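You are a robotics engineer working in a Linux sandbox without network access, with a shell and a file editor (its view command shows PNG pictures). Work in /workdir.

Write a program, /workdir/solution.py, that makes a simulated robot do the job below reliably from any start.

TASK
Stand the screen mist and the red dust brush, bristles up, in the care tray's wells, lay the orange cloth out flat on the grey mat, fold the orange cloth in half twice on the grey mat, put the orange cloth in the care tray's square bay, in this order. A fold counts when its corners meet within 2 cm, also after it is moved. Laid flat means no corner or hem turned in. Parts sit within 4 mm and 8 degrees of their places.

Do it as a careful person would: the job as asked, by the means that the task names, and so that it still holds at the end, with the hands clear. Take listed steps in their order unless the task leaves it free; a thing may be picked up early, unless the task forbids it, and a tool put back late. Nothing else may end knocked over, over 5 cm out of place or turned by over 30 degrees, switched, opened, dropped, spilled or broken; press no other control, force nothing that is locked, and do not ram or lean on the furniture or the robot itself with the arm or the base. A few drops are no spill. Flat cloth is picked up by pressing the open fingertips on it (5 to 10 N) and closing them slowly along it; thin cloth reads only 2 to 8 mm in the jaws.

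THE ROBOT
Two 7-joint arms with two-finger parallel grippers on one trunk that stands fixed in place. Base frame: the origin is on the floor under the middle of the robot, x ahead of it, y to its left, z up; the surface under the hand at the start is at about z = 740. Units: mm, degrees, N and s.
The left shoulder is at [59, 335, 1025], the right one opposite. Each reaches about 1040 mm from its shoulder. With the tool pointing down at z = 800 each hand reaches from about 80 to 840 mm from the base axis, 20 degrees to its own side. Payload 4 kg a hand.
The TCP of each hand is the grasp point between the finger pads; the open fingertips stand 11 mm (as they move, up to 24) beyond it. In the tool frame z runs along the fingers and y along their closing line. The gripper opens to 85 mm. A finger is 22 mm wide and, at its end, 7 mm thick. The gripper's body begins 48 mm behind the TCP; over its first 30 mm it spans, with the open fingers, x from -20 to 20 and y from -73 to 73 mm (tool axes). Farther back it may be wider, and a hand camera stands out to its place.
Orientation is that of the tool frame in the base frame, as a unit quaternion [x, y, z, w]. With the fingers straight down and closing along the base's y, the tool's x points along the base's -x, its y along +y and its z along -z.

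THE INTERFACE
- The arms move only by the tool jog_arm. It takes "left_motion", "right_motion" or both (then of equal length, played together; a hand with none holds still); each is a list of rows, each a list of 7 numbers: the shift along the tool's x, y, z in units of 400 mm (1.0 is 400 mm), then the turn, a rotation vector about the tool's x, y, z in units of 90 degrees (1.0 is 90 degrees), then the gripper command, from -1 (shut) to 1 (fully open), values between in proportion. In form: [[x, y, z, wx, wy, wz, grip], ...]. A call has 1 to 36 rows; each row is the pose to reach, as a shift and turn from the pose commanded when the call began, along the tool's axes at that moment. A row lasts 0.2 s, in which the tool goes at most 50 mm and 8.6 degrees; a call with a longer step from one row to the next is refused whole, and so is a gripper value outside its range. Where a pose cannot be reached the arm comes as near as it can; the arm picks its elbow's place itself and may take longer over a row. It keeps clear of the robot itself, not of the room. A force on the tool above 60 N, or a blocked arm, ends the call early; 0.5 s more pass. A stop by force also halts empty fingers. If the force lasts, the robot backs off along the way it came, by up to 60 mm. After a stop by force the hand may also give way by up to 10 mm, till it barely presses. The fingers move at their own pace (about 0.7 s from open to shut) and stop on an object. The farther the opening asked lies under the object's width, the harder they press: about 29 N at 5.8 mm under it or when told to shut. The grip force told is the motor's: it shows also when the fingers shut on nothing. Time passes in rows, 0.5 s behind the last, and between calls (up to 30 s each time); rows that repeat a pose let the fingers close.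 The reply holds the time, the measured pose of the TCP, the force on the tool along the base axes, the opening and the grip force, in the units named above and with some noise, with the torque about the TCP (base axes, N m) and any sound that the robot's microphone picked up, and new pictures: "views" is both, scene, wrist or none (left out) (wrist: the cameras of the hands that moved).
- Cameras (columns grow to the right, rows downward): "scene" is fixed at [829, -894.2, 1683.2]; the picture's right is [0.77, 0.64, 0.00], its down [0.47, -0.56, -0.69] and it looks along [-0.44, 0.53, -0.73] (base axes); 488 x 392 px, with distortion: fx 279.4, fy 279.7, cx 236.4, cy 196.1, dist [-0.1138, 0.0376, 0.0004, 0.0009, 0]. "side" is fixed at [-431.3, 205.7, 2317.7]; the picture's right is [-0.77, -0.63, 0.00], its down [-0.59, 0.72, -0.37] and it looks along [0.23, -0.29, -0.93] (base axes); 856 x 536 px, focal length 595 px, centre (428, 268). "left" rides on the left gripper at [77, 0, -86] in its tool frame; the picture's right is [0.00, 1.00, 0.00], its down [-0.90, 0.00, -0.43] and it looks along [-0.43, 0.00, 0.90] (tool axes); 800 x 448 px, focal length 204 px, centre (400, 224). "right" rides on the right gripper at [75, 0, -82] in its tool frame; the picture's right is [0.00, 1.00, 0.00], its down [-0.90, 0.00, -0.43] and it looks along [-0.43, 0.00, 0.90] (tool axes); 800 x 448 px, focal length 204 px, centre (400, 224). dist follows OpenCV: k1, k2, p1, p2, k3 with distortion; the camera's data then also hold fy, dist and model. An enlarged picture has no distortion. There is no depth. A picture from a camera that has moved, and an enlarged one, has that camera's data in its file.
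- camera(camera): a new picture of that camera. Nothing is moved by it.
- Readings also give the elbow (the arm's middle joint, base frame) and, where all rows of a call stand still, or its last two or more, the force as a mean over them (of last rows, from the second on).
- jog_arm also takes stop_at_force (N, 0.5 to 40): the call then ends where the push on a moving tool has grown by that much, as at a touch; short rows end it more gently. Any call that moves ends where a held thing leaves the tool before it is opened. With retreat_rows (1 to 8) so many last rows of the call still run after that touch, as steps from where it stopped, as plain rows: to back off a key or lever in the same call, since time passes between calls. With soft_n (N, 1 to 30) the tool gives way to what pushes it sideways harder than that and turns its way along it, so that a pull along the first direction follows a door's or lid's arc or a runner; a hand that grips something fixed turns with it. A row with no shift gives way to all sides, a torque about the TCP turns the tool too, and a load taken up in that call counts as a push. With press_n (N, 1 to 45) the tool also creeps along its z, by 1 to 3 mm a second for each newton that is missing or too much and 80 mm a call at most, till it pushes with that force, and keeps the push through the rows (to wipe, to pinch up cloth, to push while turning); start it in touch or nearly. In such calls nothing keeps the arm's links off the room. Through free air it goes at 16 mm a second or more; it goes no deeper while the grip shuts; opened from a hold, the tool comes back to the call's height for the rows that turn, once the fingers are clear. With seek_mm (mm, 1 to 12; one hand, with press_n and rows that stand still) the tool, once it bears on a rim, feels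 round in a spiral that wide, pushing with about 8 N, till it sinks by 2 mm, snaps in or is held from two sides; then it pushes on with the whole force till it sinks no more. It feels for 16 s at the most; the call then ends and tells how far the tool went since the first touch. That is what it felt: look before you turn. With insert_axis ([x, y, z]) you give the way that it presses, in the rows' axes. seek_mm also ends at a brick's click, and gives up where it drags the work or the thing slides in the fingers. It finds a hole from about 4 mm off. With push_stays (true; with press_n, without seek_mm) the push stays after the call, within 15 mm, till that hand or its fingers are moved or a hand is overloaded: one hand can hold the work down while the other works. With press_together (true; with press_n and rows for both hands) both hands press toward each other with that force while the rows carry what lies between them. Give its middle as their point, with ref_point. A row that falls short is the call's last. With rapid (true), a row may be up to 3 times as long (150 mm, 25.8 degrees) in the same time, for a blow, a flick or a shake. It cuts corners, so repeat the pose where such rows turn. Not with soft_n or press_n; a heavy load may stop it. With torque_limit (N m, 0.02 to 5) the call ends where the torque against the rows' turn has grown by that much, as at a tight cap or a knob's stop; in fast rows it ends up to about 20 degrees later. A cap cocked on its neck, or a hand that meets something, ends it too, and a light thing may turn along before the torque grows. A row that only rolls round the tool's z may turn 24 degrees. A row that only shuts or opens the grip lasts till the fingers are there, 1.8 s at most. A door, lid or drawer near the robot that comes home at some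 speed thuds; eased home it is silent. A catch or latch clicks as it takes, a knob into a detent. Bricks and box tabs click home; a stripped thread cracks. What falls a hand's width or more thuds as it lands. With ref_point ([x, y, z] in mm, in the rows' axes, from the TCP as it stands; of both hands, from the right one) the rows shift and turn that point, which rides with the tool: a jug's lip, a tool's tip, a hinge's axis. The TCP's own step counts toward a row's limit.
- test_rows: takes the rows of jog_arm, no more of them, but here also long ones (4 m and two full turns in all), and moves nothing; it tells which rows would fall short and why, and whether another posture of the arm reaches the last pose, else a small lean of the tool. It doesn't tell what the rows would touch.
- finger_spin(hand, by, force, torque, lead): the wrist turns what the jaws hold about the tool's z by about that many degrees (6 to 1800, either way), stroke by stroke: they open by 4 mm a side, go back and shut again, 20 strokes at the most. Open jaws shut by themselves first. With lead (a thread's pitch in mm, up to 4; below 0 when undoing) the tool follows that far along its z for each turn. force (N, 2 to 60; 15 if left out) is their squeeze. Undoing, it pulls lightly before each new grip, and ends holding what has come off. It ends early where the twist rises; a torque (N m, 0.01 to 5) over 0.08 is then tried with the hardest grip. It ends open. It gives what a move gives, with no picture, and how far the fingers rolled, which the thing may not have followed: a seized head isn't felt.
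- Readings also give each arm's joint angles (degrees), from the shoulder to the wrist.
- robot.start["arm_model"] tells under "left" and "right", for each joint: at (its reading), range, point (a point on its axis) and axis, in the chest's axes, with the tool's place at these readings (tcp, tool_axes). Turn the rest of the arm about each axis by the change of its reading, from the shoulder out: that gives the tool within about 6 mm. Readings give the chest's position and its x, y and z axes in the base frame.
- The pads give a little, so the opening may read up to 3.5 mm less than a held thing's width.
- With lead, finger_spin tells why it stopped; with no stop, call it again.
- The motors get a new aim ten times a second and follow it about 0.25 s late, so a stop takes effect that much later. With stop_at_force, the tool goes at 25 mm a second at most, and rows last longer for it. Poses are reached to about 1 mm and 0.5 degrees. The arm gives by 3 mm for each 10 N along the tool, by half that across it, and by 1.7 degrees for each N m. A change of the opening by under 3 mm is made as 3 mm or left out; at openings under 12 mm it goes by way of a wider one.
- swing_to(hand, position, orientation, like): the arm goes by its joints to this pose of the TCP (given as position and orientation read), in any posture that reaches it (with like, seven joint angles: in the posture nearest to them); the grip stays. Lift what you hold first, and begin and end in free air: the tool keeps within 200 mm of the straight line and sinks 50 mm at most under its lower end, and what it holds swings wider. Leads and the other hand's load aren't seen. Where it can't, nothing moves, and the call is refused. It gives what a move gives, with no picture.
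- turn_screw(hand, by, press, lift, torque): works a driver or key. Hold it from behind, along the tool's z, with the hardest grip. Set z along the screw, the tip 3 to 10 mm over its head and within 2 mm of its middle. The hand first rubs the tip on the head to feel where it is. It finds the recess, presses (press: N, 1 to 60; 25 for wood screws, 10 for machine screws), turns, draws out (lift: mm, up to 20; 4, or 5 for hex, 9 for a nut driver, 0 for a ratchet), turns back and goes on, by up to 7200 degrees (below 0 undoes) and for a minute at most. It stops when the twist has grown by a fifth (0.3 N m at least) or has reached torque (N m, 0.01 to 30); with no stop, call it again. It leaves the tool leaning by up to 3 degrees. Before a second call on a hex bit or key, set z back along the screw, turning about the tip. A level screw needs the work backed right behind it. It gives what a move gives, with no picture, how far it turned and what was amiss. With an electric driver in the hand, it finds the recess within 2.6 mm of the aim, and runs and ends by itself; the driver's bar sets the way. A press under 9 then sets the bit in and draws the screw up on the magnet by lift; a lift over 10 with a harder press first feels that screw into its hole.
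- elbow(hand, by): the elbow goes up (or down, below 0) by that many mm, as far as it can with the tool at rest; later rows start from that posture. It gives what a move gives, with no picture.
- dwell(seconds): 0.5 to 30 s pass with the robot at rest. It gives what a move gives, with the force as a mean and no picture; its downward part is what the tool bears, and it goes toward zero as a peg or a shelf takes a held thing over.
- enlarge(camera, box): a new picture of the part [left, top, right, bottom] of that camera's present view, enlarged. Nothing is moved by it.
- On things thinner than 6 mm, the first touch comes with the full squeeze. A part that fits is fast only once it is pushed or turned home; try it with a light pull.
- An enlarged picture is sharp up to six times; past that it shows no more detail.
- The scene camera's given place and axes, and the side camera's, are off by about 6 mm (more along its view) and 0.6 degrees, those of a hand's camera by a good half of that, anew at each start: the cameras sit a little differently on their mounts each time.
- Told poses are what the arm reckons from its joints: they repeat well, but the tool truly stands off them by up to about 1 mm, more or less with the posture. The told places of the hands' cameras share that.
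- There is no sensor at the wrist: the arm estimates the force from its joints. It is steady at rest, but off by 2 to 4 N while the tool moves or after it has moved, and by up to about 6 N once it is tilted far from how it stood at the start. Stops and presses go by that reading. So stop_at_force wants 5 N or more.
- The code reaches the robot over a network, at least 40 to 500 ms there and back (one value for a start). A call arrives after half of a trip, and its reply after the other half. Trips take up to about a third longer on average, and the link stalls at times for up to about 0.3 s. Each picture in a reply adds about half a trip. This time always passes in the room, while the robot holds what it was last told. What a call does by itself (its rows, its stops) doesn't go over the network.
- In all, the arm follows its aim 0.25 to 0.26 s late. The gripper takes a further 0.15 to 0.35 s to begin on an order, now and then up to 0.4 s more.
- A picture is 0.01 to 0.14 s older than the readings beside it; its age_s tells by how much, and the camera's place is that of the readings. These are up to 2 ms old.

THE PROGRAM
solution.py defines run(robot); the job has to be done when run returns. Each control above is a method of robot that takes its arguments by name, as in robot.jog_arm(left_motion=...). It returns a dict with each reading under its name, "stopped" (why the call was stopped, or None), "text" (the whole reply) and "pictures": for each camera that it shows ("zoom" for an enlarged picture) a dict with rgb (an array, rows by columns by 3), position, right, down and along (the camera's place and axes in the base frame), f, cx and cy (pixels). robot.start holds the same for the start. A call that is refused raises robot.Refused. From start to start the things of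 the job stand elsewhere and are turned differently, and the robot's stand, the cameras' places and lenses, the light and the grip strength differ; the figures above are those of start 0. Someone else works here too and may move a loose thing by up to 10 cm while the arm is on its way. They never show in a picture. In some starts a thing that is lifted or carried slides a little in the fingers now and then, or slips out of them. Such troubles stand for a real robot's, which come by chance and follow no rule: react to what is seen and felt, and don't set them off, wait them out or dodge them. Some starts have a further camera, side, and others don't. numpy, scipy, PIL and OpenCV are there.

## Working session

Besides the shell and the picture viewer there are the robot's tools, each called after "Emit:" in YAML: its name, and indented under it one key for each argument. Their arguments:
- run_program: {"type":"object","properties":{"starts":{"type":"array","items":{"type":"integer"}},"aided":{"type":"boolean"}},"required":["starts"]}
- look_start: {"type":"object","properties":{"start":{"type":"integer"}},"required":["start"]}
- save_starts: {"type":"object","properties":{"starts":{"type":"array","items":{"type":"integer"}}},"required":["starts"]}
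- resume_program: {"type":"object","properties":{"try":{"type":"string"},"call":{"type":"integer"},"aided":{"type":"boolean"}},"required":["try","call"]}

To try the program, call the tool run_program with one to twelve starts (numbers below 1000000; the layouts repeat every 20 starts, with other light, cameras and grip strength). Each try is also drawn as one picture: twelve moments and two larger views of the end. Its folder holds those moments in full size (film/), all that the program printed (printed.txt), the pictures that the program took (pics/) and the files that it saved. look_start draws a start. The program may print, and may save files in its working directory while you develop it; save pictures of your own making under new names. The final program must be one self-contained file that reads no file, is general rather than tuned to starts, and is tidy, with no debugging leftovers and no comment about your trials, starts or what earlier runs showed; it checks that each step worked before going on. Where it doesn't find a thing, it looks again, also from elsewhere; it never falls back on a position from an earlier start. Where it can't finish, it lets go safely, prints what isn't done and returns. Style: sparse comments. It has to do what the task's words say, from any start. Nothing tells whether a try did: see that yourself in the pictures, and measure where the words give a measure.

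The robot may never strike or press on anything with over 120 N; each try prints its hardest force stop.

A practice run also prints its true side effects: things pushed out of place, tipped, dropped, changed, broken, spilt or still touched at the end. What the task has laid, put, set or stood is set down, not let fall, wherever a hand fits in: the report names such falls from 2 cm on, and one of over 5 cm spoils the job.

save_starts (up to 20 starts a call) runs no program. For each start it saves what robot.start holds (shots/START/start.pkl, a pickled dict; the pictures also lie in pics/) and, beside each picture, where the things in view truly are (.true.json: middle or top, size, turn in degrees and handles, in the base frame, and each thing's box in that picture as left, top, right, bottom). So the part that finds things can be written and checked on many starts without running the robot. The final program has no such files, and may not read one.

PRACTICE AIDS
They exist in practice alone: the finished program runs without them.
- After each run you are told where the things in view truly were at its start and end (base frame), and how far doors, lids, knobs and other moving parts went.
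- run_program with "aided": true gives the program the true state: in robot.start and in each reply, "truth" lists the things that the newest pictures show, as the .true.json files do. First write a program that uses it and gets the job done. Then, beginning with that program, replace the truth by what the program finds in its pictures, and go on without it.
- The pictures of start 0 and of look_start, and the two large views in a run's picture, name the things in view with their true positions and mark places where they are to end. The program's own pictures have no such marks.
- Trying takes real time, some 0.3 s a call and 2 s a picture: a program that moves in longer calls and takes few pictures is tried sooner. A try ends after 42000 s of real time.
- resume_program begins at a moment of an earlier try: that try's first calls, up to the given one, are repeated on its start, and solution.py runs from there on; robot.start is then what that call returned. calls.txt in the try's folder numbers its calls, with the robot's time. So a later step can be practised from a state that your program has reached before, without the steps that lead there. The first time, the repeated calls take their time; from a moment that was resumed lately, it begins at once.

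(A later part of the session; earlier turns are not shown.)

```bash
cd /workdir; cat > summ.py <<'E'
import json,glob,pickle,numpy as np
for s in range(20):
    d=pickle.load(open(f'shots/{s}/start.pkl','rb'))
    T={}
    for f in glob.glob(f'shots/{s}/pics/*.true.json'):
        for t in json.load(open(f))['things']: T[t['name']]=t
    print('==',s,d['left_position'],d['right_position'],d['chest position'],{c:p['rgb'].shape[:2]+(p['f'],) for c,p in d['pictures'].items()})
    for n,t in T.items():
        print('   ',n,{k:v for k,v in t.items() if k not in('name','box','corners')})
E
python3 summ.py; python3 -c "import cv2,scipy,numpy,PIL;print(cv2.__version__,scipy.__version__,numpy.__version__)"; python3 -c "import matplotlib"; python3 -c "import mujoco"; which gcc g++ cc
```

```text
== 0 [496.5, 220.5, 982.7] [494.7, -223.5, 1034.9] [0.1, 0.1, 1025.0] {'scene': (392, 488, 279.4), 'right': (448, 800, 204.5), 'left': (448, 800, 204.5), 'side': (536, 856, 595.2)}
    screen mist {'centre': [516.0, 294.0, 785.0], 'size': [38.0, 38.0, 91.0], 'yaw': -87.0, 'tilt': 0, 'foot_top_z': [740.0, 831.0]}
    red dust brush {'centre': [508.0, 224.0, 768.0], 'size': [26.0, 25.0, 56.0], 'yaw': 44.0, 'tilt': 0, 'foot_top_z': [740.0, 796.0]}
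    orange cloth {'centre': [555.0, -303.0, 762.0], 'top_z': 808.0, 'own_corners': [[553.0, -313.0, 741.0], [534.0, -404.0, 741.0], [555.0, -283.0, 808.0], [616.0, -231.0, 741.0]], 'lies_open': 0.27}
    grey mat {'top': [668.0, -45.0, 740.0], 'size': [400.0, 380.0], 'yaw': -90.0}
    care tray's square bay {'top': [657.0, 265.0, 744.0], 'size': [190.0, 190.0], 'yaw': -90.0}
    care tray {'centre': [688.0, 265.0, 755.0], 'size': [200.0, 262.0, 30.0], 'yaw': -90.0, 'tilt': 0, 'foot_top_z': [740.0, 770.0]}
    white charging lead {'centre': [767.0, -410.0, 742.0], 'top_z': 744.0}
== 1 [423.0, 181.3, 1081.8] [512.6, -181.5, 1048.5] [0.0, -0.1, 1024.9] {'scene': (392, 488, 371.9), 'right': (448, 800, 204.5), 'left': (448, 800, 204.5), 'side': (536, 856, 540.5)}
    screen mist {'centre': [346.0, 287.0, 785.0], 'size': [38.0, 38.0, 91.0], 'yaw': -65.0, 'tilt': 0, 'foot_top_z': [740.0, 831.0]}
    red dust brush {'centre': [365.0, 223.0, 768.0], 'size': [26.0, 25.0, 56.0], 'yaw': 102.0, 'tilt': 0, 'foot_top_z': [740.0, 796.0]}
    orange cloth {'centre': [401.0, -263.0, 764.0], 'top_z': 817.0, 'own_corners': [[405.0, -269.0, 740.0], [388.0, -363.0, 741.0], [408.0, -234.0, 778.0], [436.0, -170.0, 741.0]], 'lies_open': 0.23}
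    grey mat {'top': [518.0, 5.0, 740.0], 'size': [400.0, 380.0], 'yaw': -90.0}
    care tray's square bay {'top': [507.0, 315.0, 744.0], 'size': [190.0, 190.0], 'yaw': -90.0}
    white charging lead {'centre': [617.0, -360.0, 742.0], 'top_z': 744.0}
    care tray {'centre': [538.0, 315.0, 755.0], 'size': [200.0, 262.0, 30.0], 'yaw': -90.0, 'tilt': 0, 'foot_top_z': [740.0, 770.0]}
    small flat plug {'centre': [716.0, -334.0, 744.0], 'size': [12.0, 8.0, 42.0], 'yaw': -90.0, 'tilt': 90, 'foot_top_z': [740.0, 748.0]}
    wide plug {'centre': [717.0, -386.0, 744.0], 'size': [16.0, 9.0, 44.0], 'yaw': -90.0, 'tilt': 90, 'foot_top_z': [740.0, 749.0]}
    black charging lead {'centre': [618.0, -484.0, 742.0], 'top_z': 744.0}
== 2 [492.5, 230.8, 1057.7] [510.0, -188.1, 1036.5] [0.1, 0.1, 1024.7] {'scene': (392, 488, 311.3), 'right': (448, 800, 204.5), 'left': (448, 800, 204.5), 'side': (536, 856, 725.2)}
    screen mist {'centre': [349.0, 353.0, 785.0], 'size': [38.0, 38.0, 91.0], 'yaw': 64.0, 'tilt': 0, 'foot_top_z': [740.0, 831.0]}
    red dust brush {'centre': [340.0, 220.0, 768.0], 'size': [26.0, 25.0, 56.0], 'yaw': -126.0, 'tilt': 0, 'foot_top_z': [740.0, 796.0]}
    orange cloth {'centre': [447.0, -240.0, 758.0], 'top_z': 798.0, 'own_corners': [[448.0, -248.0, 741.0], [458.0, -343.0, 741.0], [440.0, -263.0, 787.0], [493.0, -160.0, 741.0]], 'lies_open': 0.26}
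    grey mat {'top': [518.0, 5.0, 740.0], 'size': [400.0, 380.0], 'yaw': -90.0}
    care tray's square bay {'top': [507.0, 315.0, 744.0], 'size': [190.0, 190.0], 'yaw': -90.0}
    care tray {'centre': [538.0, 315.0, 755.0], 'size': [200.0, 262.0, 30.0], 'yaw': -90.0, 'tilt': 0, 'foot_top_z': [740.0, 770.0]}
    white charging lead {'centre': [617.0, -360.0, 742.0], 'top_z': 744.0}
    small flat plug {'centre': [716.0, -334.0, 744.0], 'size': [12.0, 8.0, 42.0], 'yaw': -90.0, 'tilt': 90, 'foot_top_z': [740.0, 748.0]}
    wide plug {'centre': [717.0, -386.0, 744.0], 'size': [16.0, 9.0, 44.0], 'yaw': -90.0, 'tilt': 90, 'foot_top_z': [740.0, 749.0]}
    black charging lead {'centre': [618.0, -484.0, 742.0], 'top_z': 744.0}
== 3 [421.0, 185.7, 1076.3] [459.6, -290.3, 1058.2] [-0.1, 0.1, 1024.8] {'scene': (392, 488, 379.1), 'right': (448, 800, 204.5), 'left': (448, 800, 204.5), 'side': (536, 856, 436.7)}
    screen mist {'centre': [472.0, 238.0, 785.0], 'size': [38.0, 38.0, 91.0], 'yaw': -90.0, 'tilt': 0, 'foot_top_z': [740.0, 831.0]}
    red dust brush {'centre': [448.0, 188.0, 768.0], 'size': [26.0, 25.0, 56.0], 'yaw': 5.0, 'tilt': 0, 'foot_top_z': [740.0, 796.0]}
    orange cloth {'centre': [508.0, -368.0, 767.0], 'top_z': 819.0, 'own_corners': [[520.0, -378.0, 741.0], [492.0, -467.0, 741.0], [503.0, -344.0, 788.0], [572.0, -273.0, 741.0]], 'lies_open': 0.22}
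    grey mat {'top': [618.0, -95.0, 740.0], 'size': [400.0, 380.0], 'yaw': -90.0}
    care tray's square bay {'top': [607.0, 215.0, 744.0], 'size': [190.0, 190.0], 'yaw': -90.0}
    care tray {'centre': [638.0, 215.0, 755.0], 'size': [200.0, 262.0, 30.0], 'yaw': -90.0, 'tilt': 0, 'foot_top_z': [740.0, 770.0]}
    white charging lead {'centre': [717.0, -460.0, 742.0], 'top_z': 744.0}
== 4 [485.5, 396.7, 1055.6] [448.5, -100.1, 1031.6] [-0.1, -0.2, 1024.8] {'scene': (392, 488, 478.3), 'right': (448, 800, 204.5), 'left': (448, 800, 204.5), 'side': (536, 856, 525.0)}
    screen mist {'centre': [401.0, 405.0, 785.0], 'size': [38.0, 38.0, 91.0], 'yaw': -83.0, 'tilt': 0, 'foot_top_z': [740.0, 831.0]}
    red dust brush {'centre': [393.0, 336.0, 768.0], 'size': [26.0, 25.0, 56.0], 'yaw': 152.0, 'tilt': 0, 'foot_top_z': [740.0, 796.0]}
    orange cloth {'centre': [470.0, -209.0, 763.0], 'top_z': 811.0, 'own_corners': [[468.0, -224.0, 742.0], [460.0, -310.0, 741.0], [470.0, -178.0, 783.0], [483.0, -108.0, 741.0]], 'lies_open': 0.22}
    grey mat {'top': [568.0, 55.0, 740.0], 'size': [400.0, 380.0], 'yaw': -90.0}
    care tray's square bay {'top': [557.0, 365.0, 744.0], 'size': [190.0, 190.0], 'yaw': -90.0}
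    care tray {'centre': [588.0, 365.0, 755.0], 'size': [200.0, 262.0, 30.0], 'yaw': -90.0, 'tilt': 0, 'foot_top_z': [740.0, 770.0]}
    white charging lead {'centre': [667.0, -310.0, 742.0], 'top_z': 744.0}
== 5 [537.0, 272.3, 976.4] [495.1, -224.5, 987.3] [-0.0, -0.2, 1024.9] {'scene': (392, 488, 262.1), 'right': (448, 800, 204.5), 'left': (448, 800, 204.5), 'side': (536, 856, 592.8)}
    screen mist {'centre': [437.0, 275.0, 785.0], 'size': [38.0, 38.0, 91.0], 'yaw': -89.0, 'tilt': 0, 'foot_top_z': [740.0, 831.0]}
    red dust brush {'centre': [459.0, 194.0, 768.0], 'size': [26.0, 25.0, 56.0], 'yaw': -158.0, 'tilt': 0, 'foot_top_z': [740.0, 796.0]}
    orange cloth {'centre': [517.0, -360.0, 763.0], 'top_z': 809.0, 'own_corners': [[518.0, -371.0, 740.0], [524.0, -463.0, 741.0], [520.0, -332.0, 779.0], [542.0, -256.0, 741.0]], 'lies_open': 0.23}
    grey mat {'top': [618.0, -45.0, 740.0], 'size': [400.0, 380.0], 'yaw': -90.0}
    care tray's square bay {'top': [607.0, 265.0, 744.0], 'size': [190.0, 190.0], 'yaw': -90.0}
    care tray {'centre': [638.0, 265.0, 755.0], 'size': [200.0, 262.0, 30.0], 'yaw': -90.0, 'tilt': 0, 'foot_top_z': [740.0, 770.0]}
    white charging lead {'centre': [717.0, -410.0, 742.0], 'top_z': 744.0}
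    small flat plug {'centre': [816.0, -384.0, 744.0], 'size': [12.0, 8.0, 42.0], 'yaw': -90.0, 'tilt': 90, 'foot_top_z': [740.0, 748.0]}
== 6 [422.7, 181.4, 1084.9] [449.1, -98.3, 1061.8] [-0.0, 0.1, 1024.8] {'scene': (392, 488, 284.0), 'right': (448, 800, 204.5), 'left': (448, 800, 204.5), 'side': (536, 856, 434.0)}
    screen mist {'centre': [343.0, 343.0, 785.0], 'size': [38.0, 38.0, 91.0], 'yaw': -81.0, 'tilt': 0, 'foot_top_z': [740.0, 831.0]}
    red dust brush {'centre': [344.0, 250.0, 768.0], 'size': [26.0, 25.0, 56.0], 'yaw': -147.0, 'tilt': 0, 'foot_top_z': [740.0, 796.0]}
    orange cloth {'centre': [411.0, -296.0, 762.0], 'top_z': 810.0, 'own_corners': [[423.0, -301.0, 741.0], [411.0, -393.0, 741.0], [399.0, -279.0, 807.0], [459.0, -199.0, 741.0]], 'lies_open': 0.24}
    grey mat {'top': [518.0, 5.0, 740.0], 'size': [400.0, 380.0], 'yaw': -90.0}
    care tray's square bay {'top': [507.0, 315.0, 744.0], 'size': [190.0, 190.0], 'yaw': -90.0}
    care tray {'centre': [538.0, 315.0, 755.0], 'size': [200.0, 262.0, 30.0], 'yaw': -90.0, 'tilt': 0, 'foot_top_z': [740.0, 770.0]}
    white charging lead {'centre': [617.0, -360.0, 742.0], 'top_z': 744.0}
== 7 [482.7, 249.8, 1027.5] [511.0, -186.2, 1011.6] [-0.1, -0.0, 1024.6] {'scene': (392, 488, 377.6), 'right': (448, 800, 204.5), 'left': (448, 800, 204.5), 'side': (536, 856, 443.0)}
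    screen mist {'centre': [444.0, 254.0, 785.0], 'size': [38.0, 38.0, 91.0], 'yaw': 36.0, 'tilt': 0, 'foot_top_z': [740.0, 831.0]}
    red dust brush {'centre': [468.0, 188.0, 768.0], 'size': [26.0, 25.0, 56.0], 'yaw': 24.0, 'tilt': 0, 'foot_top_z': [740.0, 796.0]}
    orange cloth {'centre': [524.0, -261.0, 758.0], 'top_z': 797.0, 'own_corners': [[550.0, -269.0, 749.0], [546.0, -350.0, 741.0], [525.0, -241.0, 768.0], [588.0, -169.0, 741.0]], 'lies_open': 0.29}
    grey mat {'top': [618.0, -45.0, 740.0], 'size': [400.0, 380.0], 'yaw': -90.0}
    care tray's square bay {'top': [607.0, 265.0, 744.0], 'size': [190.0, 190.0], 'yaw': -90.0}
    care tray {'centre': [638.0, 265.0, 755.0], 'size': [200.0, 262.0, 30.0], 'yaw': -90.0, 'tilt': 0, 'foot_top_z': [740.0, 770.0]}
    white charging lead {'centre': [717.0, -410.0, 742.0], 'top_z': 744.0}
== 8 [474.1, 265.2, 1056.4] [445.9, -111.7, 1064.2] [0.2, -0.2, 1024.8] {'scene': (392, 488, 340.1), 'right': (448, 800, 204.5), 'left': (448, 800, 204.5), 'side': (536, 856, 451.6)}
    screen mist {'centre': [463.0, 374.0, 785.0], 'size': [38.0, 38.0, 91.0], 'yaw': 45.0, 'tilt': 0, 'foot_top_z': [740.0, 831.0]}
    red dust brush {'centre': [436.0, 273.0, 768.0], 'size': [26.0, 25.0, 56.0], 'yaw': -87.0, 'tilt': 0, 'foot_top_z': [740.0, 796.0]}
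    orange cloth {'centre': [511.0, -223.0, 764.0], 'top_z': 809.0, 'own_corners': [[523.0, -224.0, 741.0], [524.0, -322.0, 741.0], [491.0, -205.0, 803.0], [552.0, -113.0, 745.0]], 'lies_open': 0.24}
    grey mat {'top': [618.0, 55.0, 740.0], 'size': [400.0, 380.0], 'yaw': -90.0}
    care tray's square bay {'top': [607.0, 365.0, 744.0], 'size': [190.0, 190.0], 'yaw': -90.0}
    care tray {'centre': [638.0, 365.0, 755.0], 'size': [200.0, 262.0, 30.0], 'yaw': -90.0, 'tilt': 0, 'foot_top_z': [740.0, 770.0]}
== 9 [541.6, 315.7, 978.0] [515.5, -171.2, 1005.4] [0.1, 0.2, 1024.6] {'scene': (392, 488, 373.6), 'right': (448, 800, 204.5), 'left': (448, 800, 204.5), 'side': (536, 856, 372.9)}
    screen mist {'centre': [444.0, 399.0, 785.0], 'size': [38.0, 38.0, 91.0], 'yaw': 167.0, 'tilt': 0, 'foot_top_z': [740.0, 831.0]}
    red dust brush {'centre': [454.0, 322.0, 768.0], 'size': [26.0, 25.0, 56.0], 'yaw': 31.0, 'tilt': 0, 'foot_top_z': [740.0, 796.0]}
    orange cloth {'centre': [538.0, -207.0, 761.0], 'top_z': 792.0, 'own_corners': [[560.0, -211.0, 741.0], [552.0, -297.0, 741.0], [541.0, -199.0, 783.0], [603.0, -125.0, 741.0]], 'lies_open': 0.25}
    grey mat {'top': [618.0, 55.0, 740.0], 'size': [400.0, 380.0], 'yaw': -90.0}
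    care tray's square bay {'top': [607.0, 365.0, 744.0], 'size': [190.0, 190.0], 'yaw': -90.0}
    care tray {'centre': [638.0, 365.0, 755.0], 'size': [200.0, 262.0, 30.0], 'yaw': -90.0, 'tilt': 0, 'foot_top_z': [740.0, 770.0]}
    white charging lead {'centre': [717.0, -310.0, 742.0], 'top_z': 744.0}
    small flat plug {'centre': [816.0, -284.0, 744.0], 'size': [12.0, 8.0, 42.0], 'yaw': -90.0, 'tilt': 90, 'foot_top_z': [740.0, 748.0]}
    black charging lead {'centre': [717.0, -434.0, 742.0], 'top_z': 744.0}
    wide plug {'centre': [817.0, -336.0, 744.0], 'size': [16.0, 9.0, 44.0], 'yaw': -90.0, 'tilt': 90, 'foot_top_z': [740.0, 749.0]}
== 10 [489.2, 355.9, 1081.4] [456.9, -50.9, 999.9] [-0.0, 0.0, 1024.7] {'scene': (392, 488, 289.8), 'right': (448, 800, 204.5), 'left': (448, 800, 204.5), 'side': (536, 856, 553.3)}
    screen mist {'centre': [450.0, 443.0, 785.0], 'size': [38.0, 38.0, 91.0], 'yaw': -98.0, 'tilt': 0, 'foot_top_z': [740.0, 831.0]}
    red dust brush {'centre': [473.0, 342.0, 768.0], 'size': [26.0, 25.0, 56.0], 'yaw': -94.0, 'tilt': 0, 'foot_top_z': [740.0, 796.0]}
    orange cloth {'centre': [500.0, -145.0, 760.0], 'top_z': 797.0, 'own_corners': [[501.0, -141.0, 741.0], [475.0, -230.0, 741.0], [453.0, -176.0, 778.0], [569.0, -111.0, 743.0]], 'lies_open': 0.24}
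    grey mat {'top': [618.0, 105.0, 740.0], 'size': [400.0, 380.0], 'yaw': -90.0}
    care tray's square bay {'top': [607.0, 415.0, 744.0], 'size': [190.0, 190.0], 'yaw': -90.0}
    care tray {'centre': [638.0, 415.0, 755.0], 'size': [200.0, 262.0, 30.0], 'yaw': -90.0, 'tilt': 0, 'foot_top_z': [740.0, 770.0]}
    white charging lead {'centre': [717.0, -260.0, 742.0], 'top_z': 744.0}
== 11 [511.3, 363.3, 1003.5] [372.7, -52.5, 1038.0] [-0.2, -0.1, 1024.9] {'scene': (392, 488, 283.5), 'right': (448, 800, 204.5), 'left': (448, 800, 204.5), 'side': (536, 856, 521.1)}
    screen mist {'centre': [463.0, 385.0, 785.0], 'size': [38.0, 38.0, 91.0], 'yaw': -91.0, 'tilt': 0, 'foot_top_z': [740.0, 831.0]}
    red dust brush {'centre': [453.0, 301.0, 768.0], 'size': [26.0, 25.0, 56.0], 'yaw': -123.0, 'tilt': 0, 'foot_top_z': [740.0, 796.0]}
    orange cloth {'centre': [516.0, -228.0, 765.0], 'top_z': 820.0, 'own_corners': [[563.0, -239.0, 741.0], [578.0, -310.0, 742.0], [523.0, -186.0, 792.0], [517.0, -140.0, 748.0]], 'lies_open': 0.25}
    grey mat {'top': [618.0, 55.0, 740.0], 'size': [400.0, 380.0], 'yaw': -90.0}
    care tray's square bay {'top': [607.0, 365.0, 744.0], 'size': [190.0, 190.0], 'yaw': -90.0}
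    care tray {'centre': [638.0, 365.0, 755.0], 'size': [200.0, 262.0, 30.0], 'yaw': -90.0, 'tilt': 0, 'foot_top_z': [740.0, 770.0]}
== 12 [493.0, 328.9, 1016.8] [429.1, -165.4, 1060.8] [-0.1, 0.2, 1024.9] {'scene': (392, 488, 306.7), 'right': (448, 800, 204.5), 'left': (448, 800, 204.5), 'side': (536, 856, 527.3)}
    screen mist {'centre': [416.0, 326.0, 785.0], 'size': [38.0, 38.0, 91.0], 'yaw': -89.0, 'tilt': 0, 'foot_top_z': [740.0, 831.0]}
    red dust brush {'centre': [416.0, 279.0, 768.0], 'size': [26.0, 25.0, 56.0], 'yaw': -179.0, 'tilt': 0, 'foot_top_z': [740.0, 796.0]}
    orange cloth {'centre': [482.0, -245.0, 763.0], 'top_z': 809.0, 'own_corners': [[487.0, -262.0, 741.0], [497.0, -355.0, 741.0], [460.0, -214.0, 783.0], [496.0, -135.0, 741.0]], 'lies_open': 0.23}
    grey mat {'top': [568.0, 5.0, 740.0], 'size': [400.0, 380.0], 'yaw': -90.0}
    care tray's square bay {'top': [557.0, 315.0, 744.0], 'size': [190.0, 190.0], 'yaw': -90.0}
    care tray {'centre': [588.0, 315.0, 755.0], 'size': [200.0, 262.0, 30.0], 'yaw': -90.0, 'tilt': 0, 'foot_top_z': [740.0, 770.0]}
    white charging lead {'centre': [667.0, -360.0, 742.0], 'top_z': 744.0}
== 13 [483.8, 247.8, 1065.2] [516.6, -168.7, 1015.2] [0.1, 0.0, 1024.7] {'scene': (392, 488, 300.3), 'right': (448, 800, 204.5), 'left': (448, 800, 204.5), 'side': (536, 856, 736.3)}
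    screen mist {'centre': [396.0, 297.0, 785.0], 'size': [38.0, 38.0, 91.0], 'yaw': -86.0, 'tilt': 0, 'foot_top_z': [740.0, 831.0]}
    red dust brush {'centre': [415.0, 201.0, 768.0], 'size': [26.0, 25.0, 56.0], 'yaw': -108.0, 'tilt': 0, 'foot_top_z': [740.0, 796.0]}
    orange cloth {'centre': [466.0, -345.0, 765.0], 'top_z': 813.0, 'own_corners': [[460.0, -340.0, 740.0], [484.0, -434.0, 741.0], [490.0, -316.0, 793.0], [483.0, -217.0, 741.0]], 'lies_open': 0.26}
    grey mat {'top': [568.0, -45.0, 740.0], 'size': [400.0, 380.0], 'yaw': -90.0}
    care tray's square bay {'top': [557.0, 265.0, 744.0], 'size': [190.0, 190.0], 'yaw': -90.0}
    care tray {'centre': [588.0, 265.0, 755.0], 'size': [200.0, 262.0, 30.0], 'yaw': -90.0, 'tilt': 0, 'foot_top_z': [740.0, 770.0]}
    white charging lead {'centre': [667.0, -410.0, 742.0], 'top_z': 744.0}
    small flat plug {'centre': [766.0, -384.0, 744.0], 'size': [12.0, 8.0, 42.0], 'yaw': -90.0, 'tilt': 90, 'foot_top_z': [740.0, 748.0]}
== 14 [469.6, 272.5, 1011.9] [507.7, -192.7, 1051.2] [-0.0, 0.0, 1024.7] {'scene': (392, 488, 351.1), 'right': (448, 800, 204.5), 'left': (448, 800, 204.5), 'side': (536, 856, 370.4)}
    screen mist {'centre': [552.0, 348.0, 785.0], 'size': [38.0, 38.0, 91.0], 'yaw': 26.0, 'tilt': 0, 'foot_top_z': [740.0, 831.0]}
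    red dust brush {'centre': [557.0, 263.0, 768.0], 'size': [26.0, 25.0, 56.0], 'yaw': 119.0, 'tilt': 0, 'foot_top_z': [740.0, 796.0]}
    orange cloth {'centre': [627.0, -288.0, 766.0], 'top_z': 819.0, 'own_corners': [[624.0, -288.0, 741.0], [608.0, -381.0, 741.0], [676.0, -292.0, 782.0], [683.0, -174.0, 741.0]], 'lies_open': 0.22}
    grey mat {'top': [718.0, 5.0, 740.0], 'size': [400.0, 380.0], 'yaw': -90.0}
    care tray's square bay {'top': [707.0, 315.0, 744.0], 'size': [190.0, 190.0], 'yaw': -90.0}
    care tray {'centre': [738.0, 315.0, 755.0], 'size': [200.0, 262.0, 30.0], 'yaw': -90.0, 'tilt': 0, 'foot_top_z': [740.0, 770.0]}
== 15 [501.0, 319.5, 1053.9] [432.8, -154.7, 1060.2] [-0.2, -0.0, 1024.9] {'scene': (392, 488, 288.7), 'right': (448, 800, 204.5), 'left': (448, 800, 204.5), 'side': (536, 856, 343.0)}
    screen mist {'centre': [563.0, 328.0, 785.0], 'size': [38.0, 38.0, 91.0], 'yaw': -83.0, 'tilt': 0, 'foot_top_z': [740.0, 831.0]}
    red dust brush {'centre': [538.0, 272.0, 768.0], 'size': [26.0, 25.0, 56.0], 'yaw': 161.0, 'tilt': 0, 'foot_top_z': [740.0, 796.0]}
    orange cloth {'centre': [634.0, -302.0, 761.0], 'top_z': 801.0, 'own_corners': [[642.0, -305.0, 741.0], [629.0, -404.0, 741.0], [652.0, -307.0, 798.0], [674.0, -178.0, 744.0]], 'lies_open': 0.25}
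    grey mat {'top': [718.0, 5.0, 740.0], 'size': [400.0, 380.0], 'yaw': -90.0}
    care tray's square bay {'top': [707.0, 315.0, 744.0], 'size': [190.0, 190.0], 'yaw': -90.0}
    care tray {'centre': [738.0, 315.0, 755.0], 'size': [200.0, 262.0, 30.0], 'yaw': -90.0, 'tilt': 0, 'foot_top_z': [740.0, 770.0]}
== 16 [517.4, 165.9, 1002.7] [532.6, -253.1, 976.7] [-0.0, -0.0, 1024.7] {'scene': (392, 488, 365.8), 'right': (448, 800, 204.5), 'left': (448, 800, 204.5), 'side': (536, 856, 466.8)}
    screen mist {'centre': [402.0, 301.0, 785.0], 'size': [38.0, 38.0, 91.0], 'yaw': -150.0, 'tilt': 0, 'foot_top_z': [740.0, 831.0]}
    red dust brush {'centre': [409.0, 234.0, 768.0], 'size': [26.0, 25.0, 56.0], 'yaw': 106.0, 'tilt': 0, 'foot_top_z': [740.0, 796.0]}
    orange cloth {'centre': [466.0, -328.0, 764.0], 'top_z': 813.0, 'own_corners': [[470.0, -333.0, 741.0], [511.0, -422.0, 741.0], [490.0, -287.0, 792.0], [457.0, -211.0, 741.0]], 'lies_open': 0.23}
    grey mat {'top': [568.0, -45.0, 740.0], 'size': [400.0, 380.0], 'yaw': -90.0}
    care tray's square bay {'top': [557.0, 265.0, 744.0], 'size': [190.0, 190.0], 'yaw': -90.0}
    care tray {'centre': [588.0, 265.0, 755.0], 'size': [200.0, 262.0, 30.0], 'yaw': -90.0, 'tilt': 0, 'foot_top_z': [740.0, 770.0]}
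    white charging lead {'centre': [667.0, -410.0, 742.0], 'top_z': 744.0}
    small flat plug {'centre': [766.0, -384.0, 744.0], 'size': [12.0, 8.0, 42.0], 'yaw': -90.0, 'tilt': 90, 'foot_top_z': [740.0, 748.0]}
    wide plug {'centre': [767.0, -436.0, 744.0], 'size': [16.0, 9.0, 44.0], 'yaw': -90.0, 'tilt': 90, 'foot_top_z': [740.0, 749.0]}
    black charging lead {'centre': [667.0, -534.0, 742.0], 'top_z': 744.0}
    round pin plug {'centre': [770.0, -508.0, 744.0], 'size': [9.0, 9.0, 49.0], 'yaw': -90.0, 'tilt': 90, 'foot_top_z': [740.0, 749.0]}
    silver phone {'centre': [901.0, -405.0, 772.0], 'size': [70.0, 146.0, 11.0], 'yaw': -90.0, 'tilt': 0, 'foot_top_z': [766.0, 777.0]}
== 17 [485.1, 245.6, 1035.5] [549.3, -302.0, 988.9] [0.1, -0.1, 1024.6] {'scene': (392, 488, 292.9), 'right': (448, 800, 204.5), 'left': (448, 800, 204.5), 'side': (536, 856, 365.1)}
    screen mist {'centre': [454.0, 283.0, 785.0], 'size': [38.0, 38.0, 91.0], 'yaw': 21.0, 'tilt': 0, 'foot_top_z': [740.0, 831.0]}
    red dust brush {'centre': [447.0, 167.0, 768.0], 'size': [26.0, 25.0, 56.0], 'yaw': -13.0, 'tilt': 0, 'foot_top_z': [740.0, 796.0]}
    orange cloth {'centre': [520.0, -311.0, 763.0], 'top_z': 805.0, 'own_corners': [[538.0, -302.0, 741.0], [512.0, -399.0, 741.0], [531.0, -289.0, 786.0], [580.0, -239.0, 741.0]], 'lies_open': 0.23}
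    grey mat {'top': [618.0, -45.0, 740.0], 'size': [400.0, 380.0], 'yaw': -90.0}
    care tray's square bay {'top': [607.0, 265.0, 744.0], 'size': [190.0, 190.0], 'yaw': -90.0}
    white charging lead {'centre': [717.0, -410.0, 742.0], 'top_z': 744.0}
    care tray {'centre': [638.0, 265.0, 755.0], 'size': [200.0, 262.0, 30.0], 'yaw': -90.0, 'tilt': 0, 'foot_top_z': [740.0, 770.0]}
    small flat plug {'centre': [816.0, -384.0, 744.0], 'size': [12.0, 8.0, 42.0], 'yaw': -90.0, 'tilt': 90, 'foot_top_z': [740.0, 748.0]}
    black charging lead {'centre': [718.0, -534.0, 742.0], 'top_z': 744.0}
    wide plug {'centre': [817.0, -560.0, 744.0], 'size': [16.0, 9.0, 44.0], 'yaw': -90.0, 'tilt': 90, 'foot_top_z': [740.0, 749.0]}
    round pin plug {'centre': [820.0, -508.0, 744.0], 'size': [9.0, 9.0, 49.0], 'yaw': -90.0, 'tilt': 90, 'foot_top_z': [740.0, 749.0]}
== 18 [482.4, 250.6, 1047.6] [452.9, -80.3, 1064.5] [0.2, 0.1, 1024.8] {'scene': (392, 488, 303.2), 'right': (448, 800, 204.5), 'left': (448, 800, 204.5), 'side': (536, 856, 477.0)}
    screen mist {'centre': [457.0, 380.0, 785.0], 'size': [38.0, 38.0, 91.0], 'yaw': 76.0, 'tilt': 0, 'foot_top_z': [740.0, 831.0]}
    red dust brush {'centre': [452.0, 313.0, 768.0], 'size': [26.0, 25.0, 56.0], 'yaw': -75.0, 'tilt': 0, 'foot_top_z': [740.0, 796.0]}
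    orange cloth {'centre': [502.0, -247.0, 758.0], 'top_z': 793.0, 'own_corners': [[533.0, -265.0, 741.0], [519.0, -334.0, 741.0], [514.0, -259.0, 793.0], [579.0, -151.0, 741.0]], 'lies_open': 0.26}
    grey mat {'top': [618.0, 55.0, 740.0], 'size': [400.0, 380.0], 'yaw': -90.0}
    care tray's square bay {'top': [607.0, 365.0, 744.0], 'size': [190.0, 190.0], 'yaw': -90.0}
    care tray {'centre': [638.0, 365.0, 755.0], 'size': [200.0, 262.0, 30.0], 'yaw': -90.0, 'tilt': 0, 'foot_top_z': [740.0, 770.0]}
== 19 [525.1, 509.6, 1039.6] [375.6, -16.1, 1054.2] [0.0, -0.1, 1025.0] {'scene': (392, 488, 280.4), 'right': (448, 800, 204.5), 'left': (448, 800, 204.5), 'side': (536, 856, 430.2)}
    screen mist {'centre': [419.0, 437.0, 785.0], 'size': [38.0, 38.0, 91.0], 'yaw': -11.0, 'tilt': 0, 'foot_top_z': [740.0, 831.0]}
    red dust brush {'centre': [418.0, 357.0, 768.0], 'size': [26.0, 25.0, 56.0], 'yaw': -87.0, 'tilt': 0, 'foot_top_z': [740.0, 796.0]}
    orange cloth {'centre': [439.0, -175.0, 767.0], 'top_z': 817.0, 'own_corners': [[459.0, -199.0, 741.0], [444.0, -273.0, 741.0], [441.0, -148.0, 787.0], [489.0, -86.0, 741.0]], 'lies_open': 0.22}
    grey mat {'top': [568.0, 105.0, 740.0], 'size': [400.0, 380.0], 'yaw': -90.0}
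    care tray's square bay {'top': [557.0, 415.0, 744.0], 'size': [190.0, 190.0], 'yaw': -90.0}
    care tray {'centre': [588.0, 415.0, 755.0], 'size': [200.0, 262.0, 30.0], 'yaw': -90.0, 'tilt': 0, 'foot_top_z': [740.0, 770.0]}
4.12.0 1.16.1 2.3.5Traceback (most recent call last):
  File "<string>", line 1, in <module>
    import matplotlib
ModuleNotFoundError: No module named 'matplotlib'
which: no gcc in (/usr/local/sbin:/usr/local/bin:/usr/sbin:/usr/bin:/sbin:/bin)
which: no g++ in (/usr/local/sbin:/usr/local/bin:/usr/sbin:/usr/bin:/sbin:/bin)
which: no cc in (/usr/local/sbin:/usr/local/bin:/usr/sbin:/usr/bin:/sbin:/bin)
```

```bash
cd /workdir; mkdir -p tmp; cat > mont.py <<'E'
import sys,cv2,numpy as np
def mont(ims,cols,w=None,labels=None):
    out=[]
    for i,im in enumerate(ims):
        if isinstance(im,str): im=cv2.imread(im)
        if w: im=cv2.resize(im,(w,int(im.shape[0]*w/im.shape[1])),interpolation=cv2.INTER_AREA if w<im.shape[1] else cv2.INTER_CUBIC)
        im=im.copy()
        if labels: cv2.putText(im,str(labels[i]),(4,16),cv2.FONT_HERSHEY_SIMPLEX,0.5,(0,255,255),1,cv2.LINE_AA)
        out.append(im)
    H=max(i.shape[0] for i in out);W=max(i.shape[1] for i in out)
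    rows=(len(out)+cols-1)//cols
    M=np.zeros((rows*H,cols*W,3),np.uint8)
    for i,im in enumerate(out):
        M[(i//cols)*H:(i//cols)*H+im.shape[0],(i%cols)*W:(i%cols)*W+im.shape[1]]=im
    return M
if __name__=='__main__':
    import os
    cv2.imwrite(sys.argv[1],mont(sys.argv[4:],int(sys.argv[2]),int(sys.argv[3]),[os.path.basename(s)[:-4] for s in sys.argv[4:]]))
E
python3 - <<'E'
import cv2
from mont import mont
cv2.imwrite('tmp/m1.png',mont([f'shots/{s}/pics/000_left.png' for s in range(20)],4,480,list(range(20))))
cv2.imwrite('tmp/m2.png',mont([f'shots/{s}/pics/000_scene.png' for s in range(20)],5,380,list(range(20))))
E
```

```text
(no output)
```

View /workdir/tmp/m1.png

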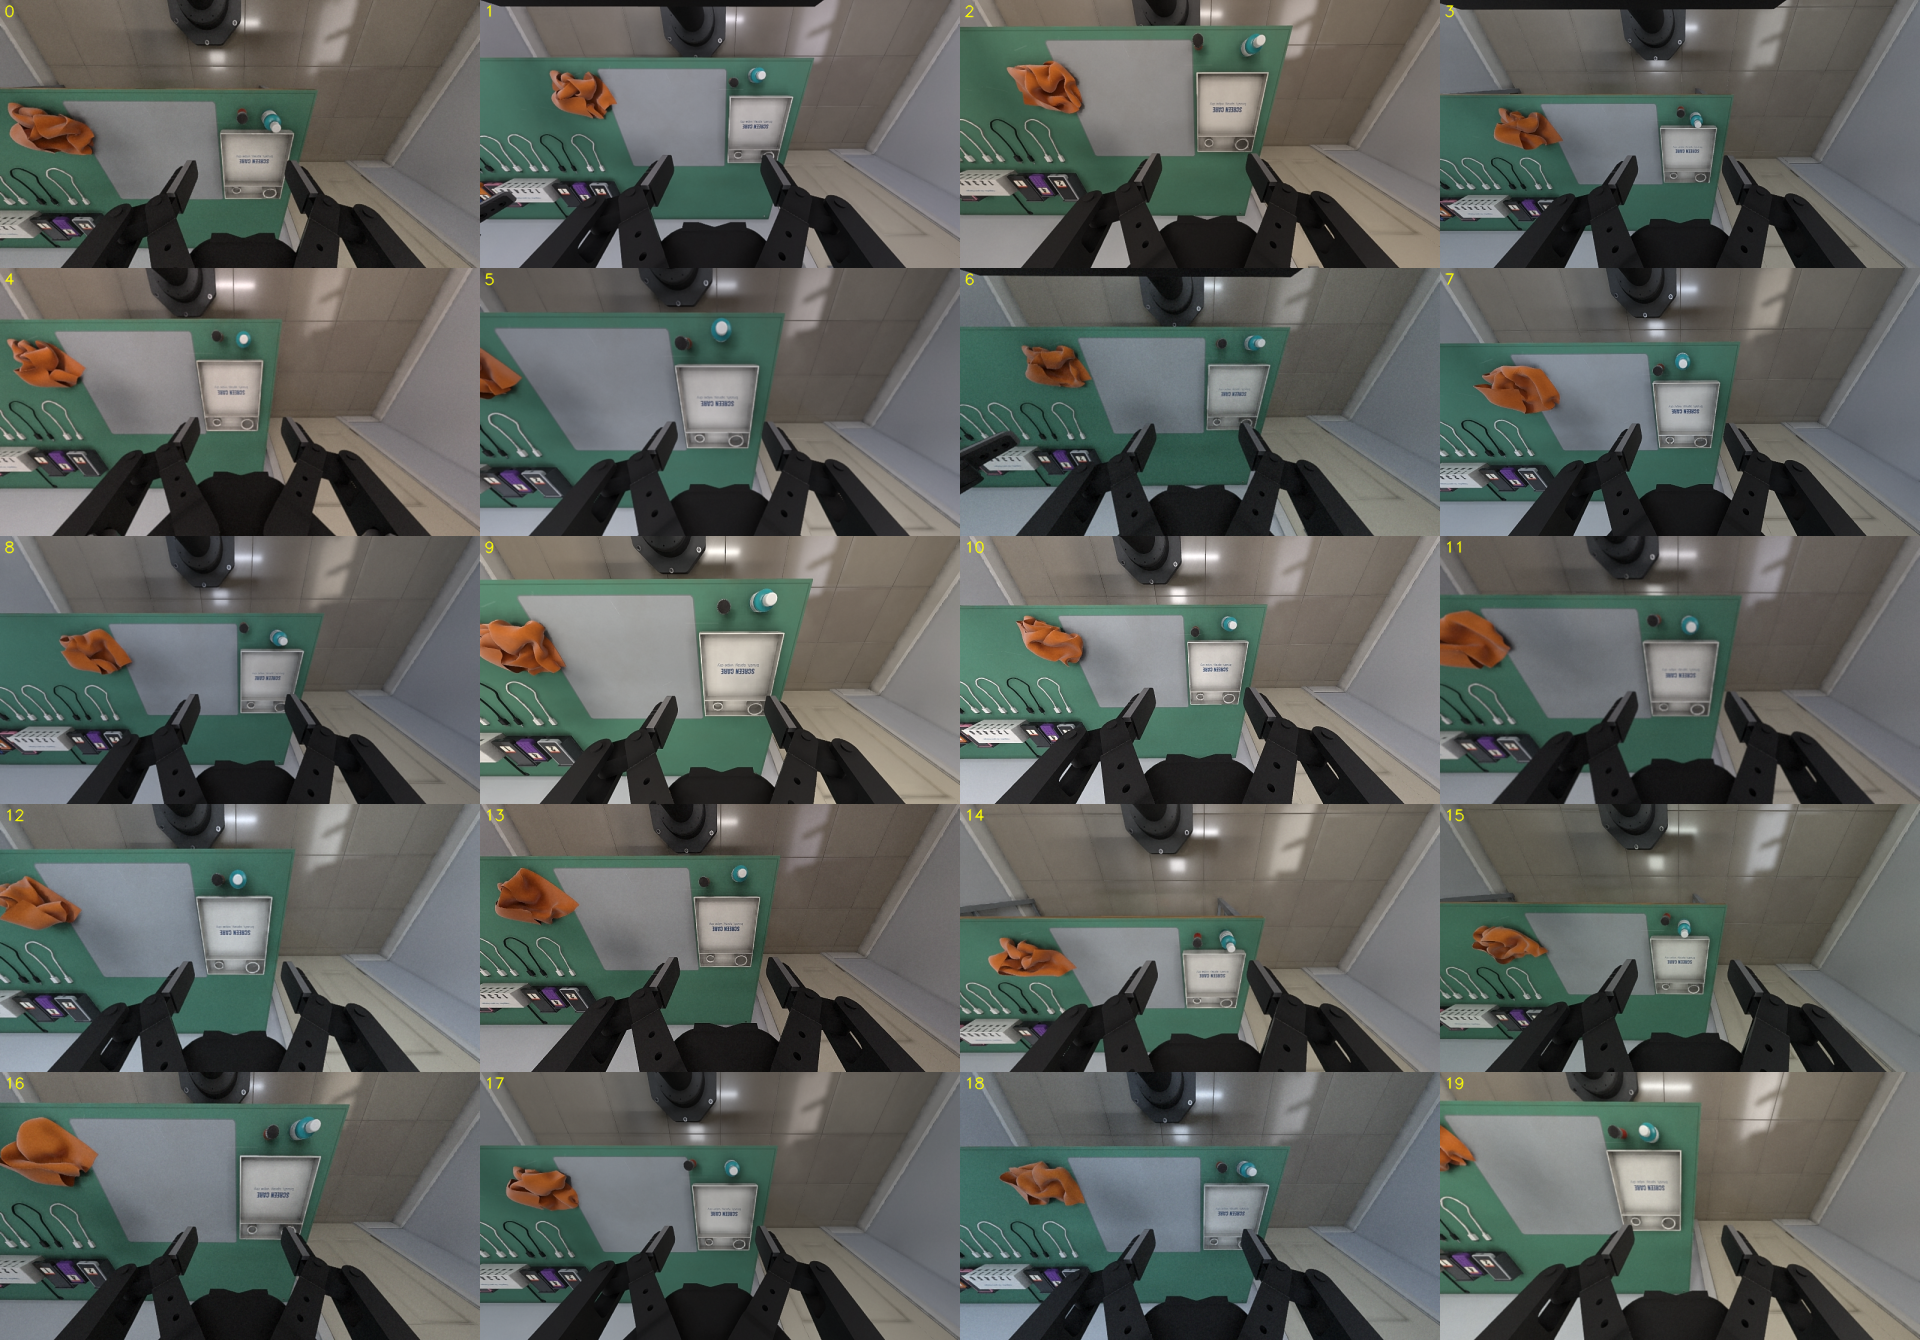

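View /workdir/tmp/m2.png

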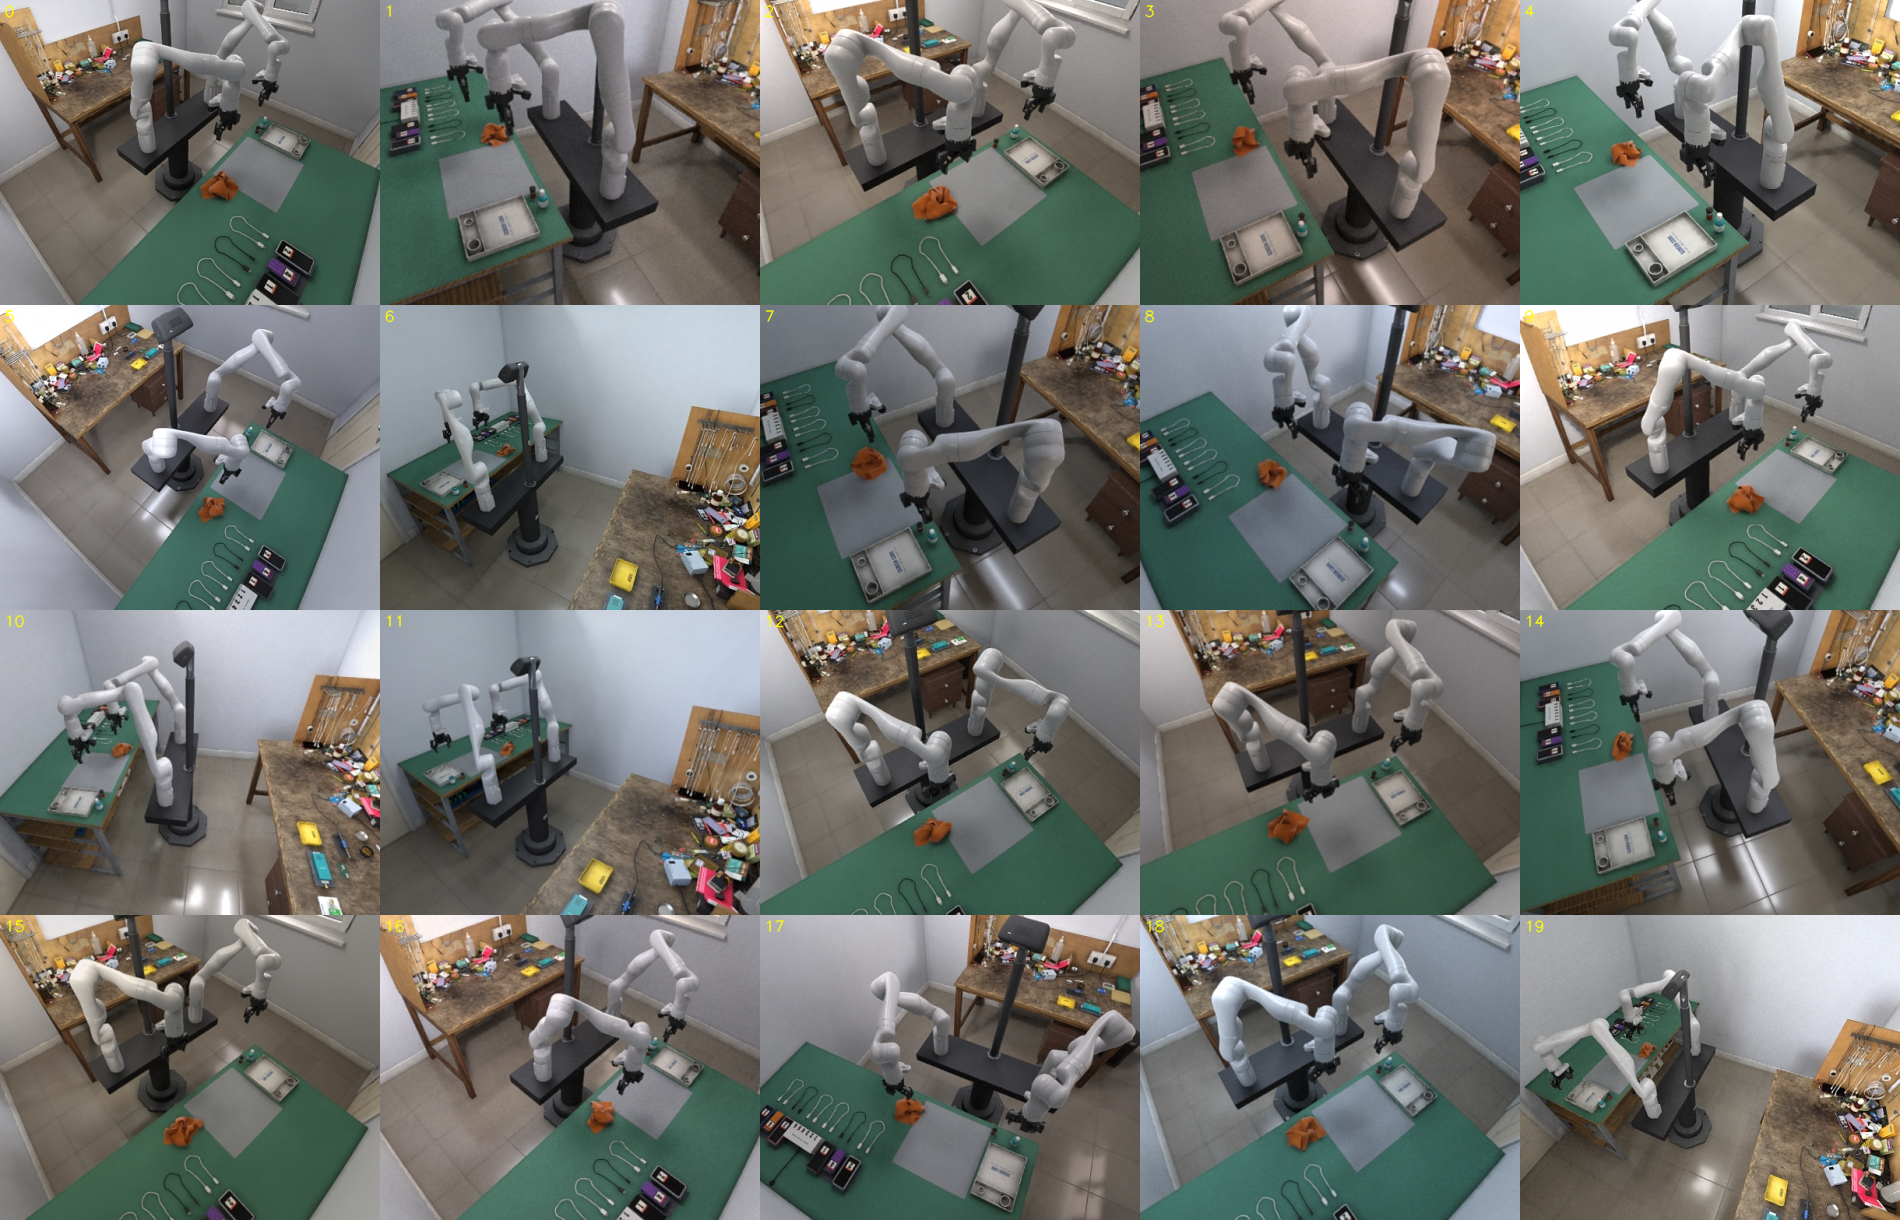

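```bash
cd /workdir; mkdir -p src; cat > src/base.py <<'E'
import numpy as np
import cv2
from scipy import ndimage, optimize
from scipy.spatial.transform import Rotation, Slerp

HANDS = ("left", "right")
UP = np.array([0.0, 0.0, 1.0])


def vec(*a):
    return np.array(a, float)


def unit(v):
    return np.asarray(v, float) / max(np.linalg.norm(v), 1e-9)


def at(xy, z):
    return vec(xy[0], xy[1], z)


def down(yaw=0.0, pitch=0.0, roll=0.0):
    """Fingers down, turned by yaw; pitch tips them away from the camera, roll along the closing line."""
    return Rotation.from_euler("z", yaw, degrees=True) * Rotation.from_euler("y", 180 - pitch, degrees=True) \
        * Rotation.from_euler("x", roll, degrees=True)


class Rig:
    """Moves the hands to poses in the base frame and keeps the newest readings."""

    def __init__(self, robot):
        self.robot = robot
        self.now = dict(robot.start)
        self.opening = {h: float(min(85.0, robot.start[h + "_grip_width"])) for h in HANDS}
        for h in HANDS:
            if robot.start[h + "_grip_force"] > 5:
                self.opening[h] = 0.0

    def call(self, name, **kw):
        reply = getattr(self.robot, name)(**kw)
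        self.now.update(reply)
        return reply

    def pos(self, h):
        return np.array(self.now[h + "_position"], float)

    def rot(self, h):
        return Rotation.from_quat(self.now[h + "_orientation"])

    def width(self, h):
        return self.now[h + "_grip_width"]

    def force(self, h):
        return np.array(self.now[h + "_contact_force"], float)

    def picture(self, camera):
        return self.call("camera", camera=camera)["pictures"][camera]

    def zoom(self, camera, box):
        return self.call("enlarge", camera=camera, box=[int(round(b)) for b in box])["pictures"]["zoom"]

    def rows(self, h, poses):
        p0, r0 = self.pos(h), self.rot(h).inv()
        return [[float(v) for v in (*(r0.apply(p - p0) / 400), *((r0 * r).as_rotvec(degrees=True) / 90),
                                    np.clip(w / 42.5 - 1, -1, 1))] for p, r, w in poses]

    def plan(self, paths, step, turn):
        """Cuts paths of (position, rotation, opening) into rows that the hands play together."""
        last = {h: (self.pos(h), self.rot(h), self.opening[h]) for h in paths}
        out = {h: [] for h in paths}
        for i in range(max(len(p) for p in paths.values())):
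            goal = {}
            for h, path in paths.items():
                way = tuple(path[min(i, len(path) - 1)]) + (None, None)
                goal[h] = tuple(last[h][k] if way[k] is None else way[k] for k in range(3))
            n = max(max(np.linalg.norm(goal[h][0] - last[h][0]) / step,
                        np.degrees((last[h][1].inv() * goal[h][1]).magnitude()) / turn) for h in paths)
            n = max(1, int(np.ceil(n - 1e-6)))
            for h in paths:
                (p0, r0, _), (p1, r1, w) = last[h], goal[h]
                spin = (r0.inv() * r1).as_rotvec()
                out[h] += [(p0 + (p1 - p0) * k / n, r0 * Rotation.from_rotvec(spin * k / n), w)
                           for k in range(1, n + 1)]
            last = goal
        return out

    def run(self, paths, step=45.0, turn=8.0, hold=0, views="none", **kw):
        poses = self.plan(paths, step, turn)
        for h in poses:
            poses[h] += [poses[h][-1]] * hold
        n = len(next(iter(poses.values())))
        for i in range(0, n, 36):
            rows = {h + "_motion": self.rows(h, p[i:i + 36]) for h, p in poses.items()}
            if i + 36 >= n and views != "none":
                rows["views"] = views
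            reply = self.call("jog_arm", **rows, **kw)
            for h, p in poses.items():
                self.opening[h] = p[i:i + 36][-1][2]
            if reply["stopped"]:
                break
        return reply

    def go(self, h, p=None, r=None, w=None, **kw):
        return self.run({h: [(p, r, w)]}, **kw)

    def grip(self, h, w, **kw):
        return self.go(h, w=w, **kw)
E
cat > src/exp1.py <<'E'

def run(robot):
    import time
    g = Rig(robot)
    T = {t['name']: t for t in robot.start['truth']}
    print(robot.start['truth'])
    tray = np.array(T['care tray']['centre']); mist=np.array(T['screen mist']['centre']); br=np.array(T['red dust brush']['centre'])
    cl=np.array(T['orange cloth']['centre'])
    t=time.time()
    r = g.run({'left': [(at(tray+[60,0,0], 900), down(0,-25))], 'right': [(at(cl+[0,0,0],900),down(0,-25))]}, views='wrist')
    print(r['text'], time.time()-t)
    z=g.zoom('left',[300,140,500,300]); print({k:(v.shape if k=='rgb' else v) for k,v in z.items()})
    z=g.zoom('right',[250,80,550,340]); print({k:(v.shape if k=='rgb' else v) for k,v in z.items()})
    r = g.run({'left': [(at(tray+[95,0,0], 830), down(0,0))]}, views='wrist')
    r = g.run({'left': [(at(tray+[95,0,0], 930), down(0,0)),(at((mist+br)/2+[-60,0,0], 880), down(0,0))]}, views='wrist')
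    print(r['text'])
    z=g.zoom('left',[300,140,500,300])
    r = g.run({'left': [(at((mist+br)/2+[-100,0,0], 820), down(0,30))]}, views='wrist')
    print(r['text'])
    z=g.zoom('left',[300,140,500,300])
    r = g.run({'left': [(at((mist+br)/2+[-100,0,0], 1000), down(0,0),0)]}, views='wrist')
    print(r['text'], r.keys())
E
cat src/base.py src/exp1.py > solution.py
```

```text
(no output)
```

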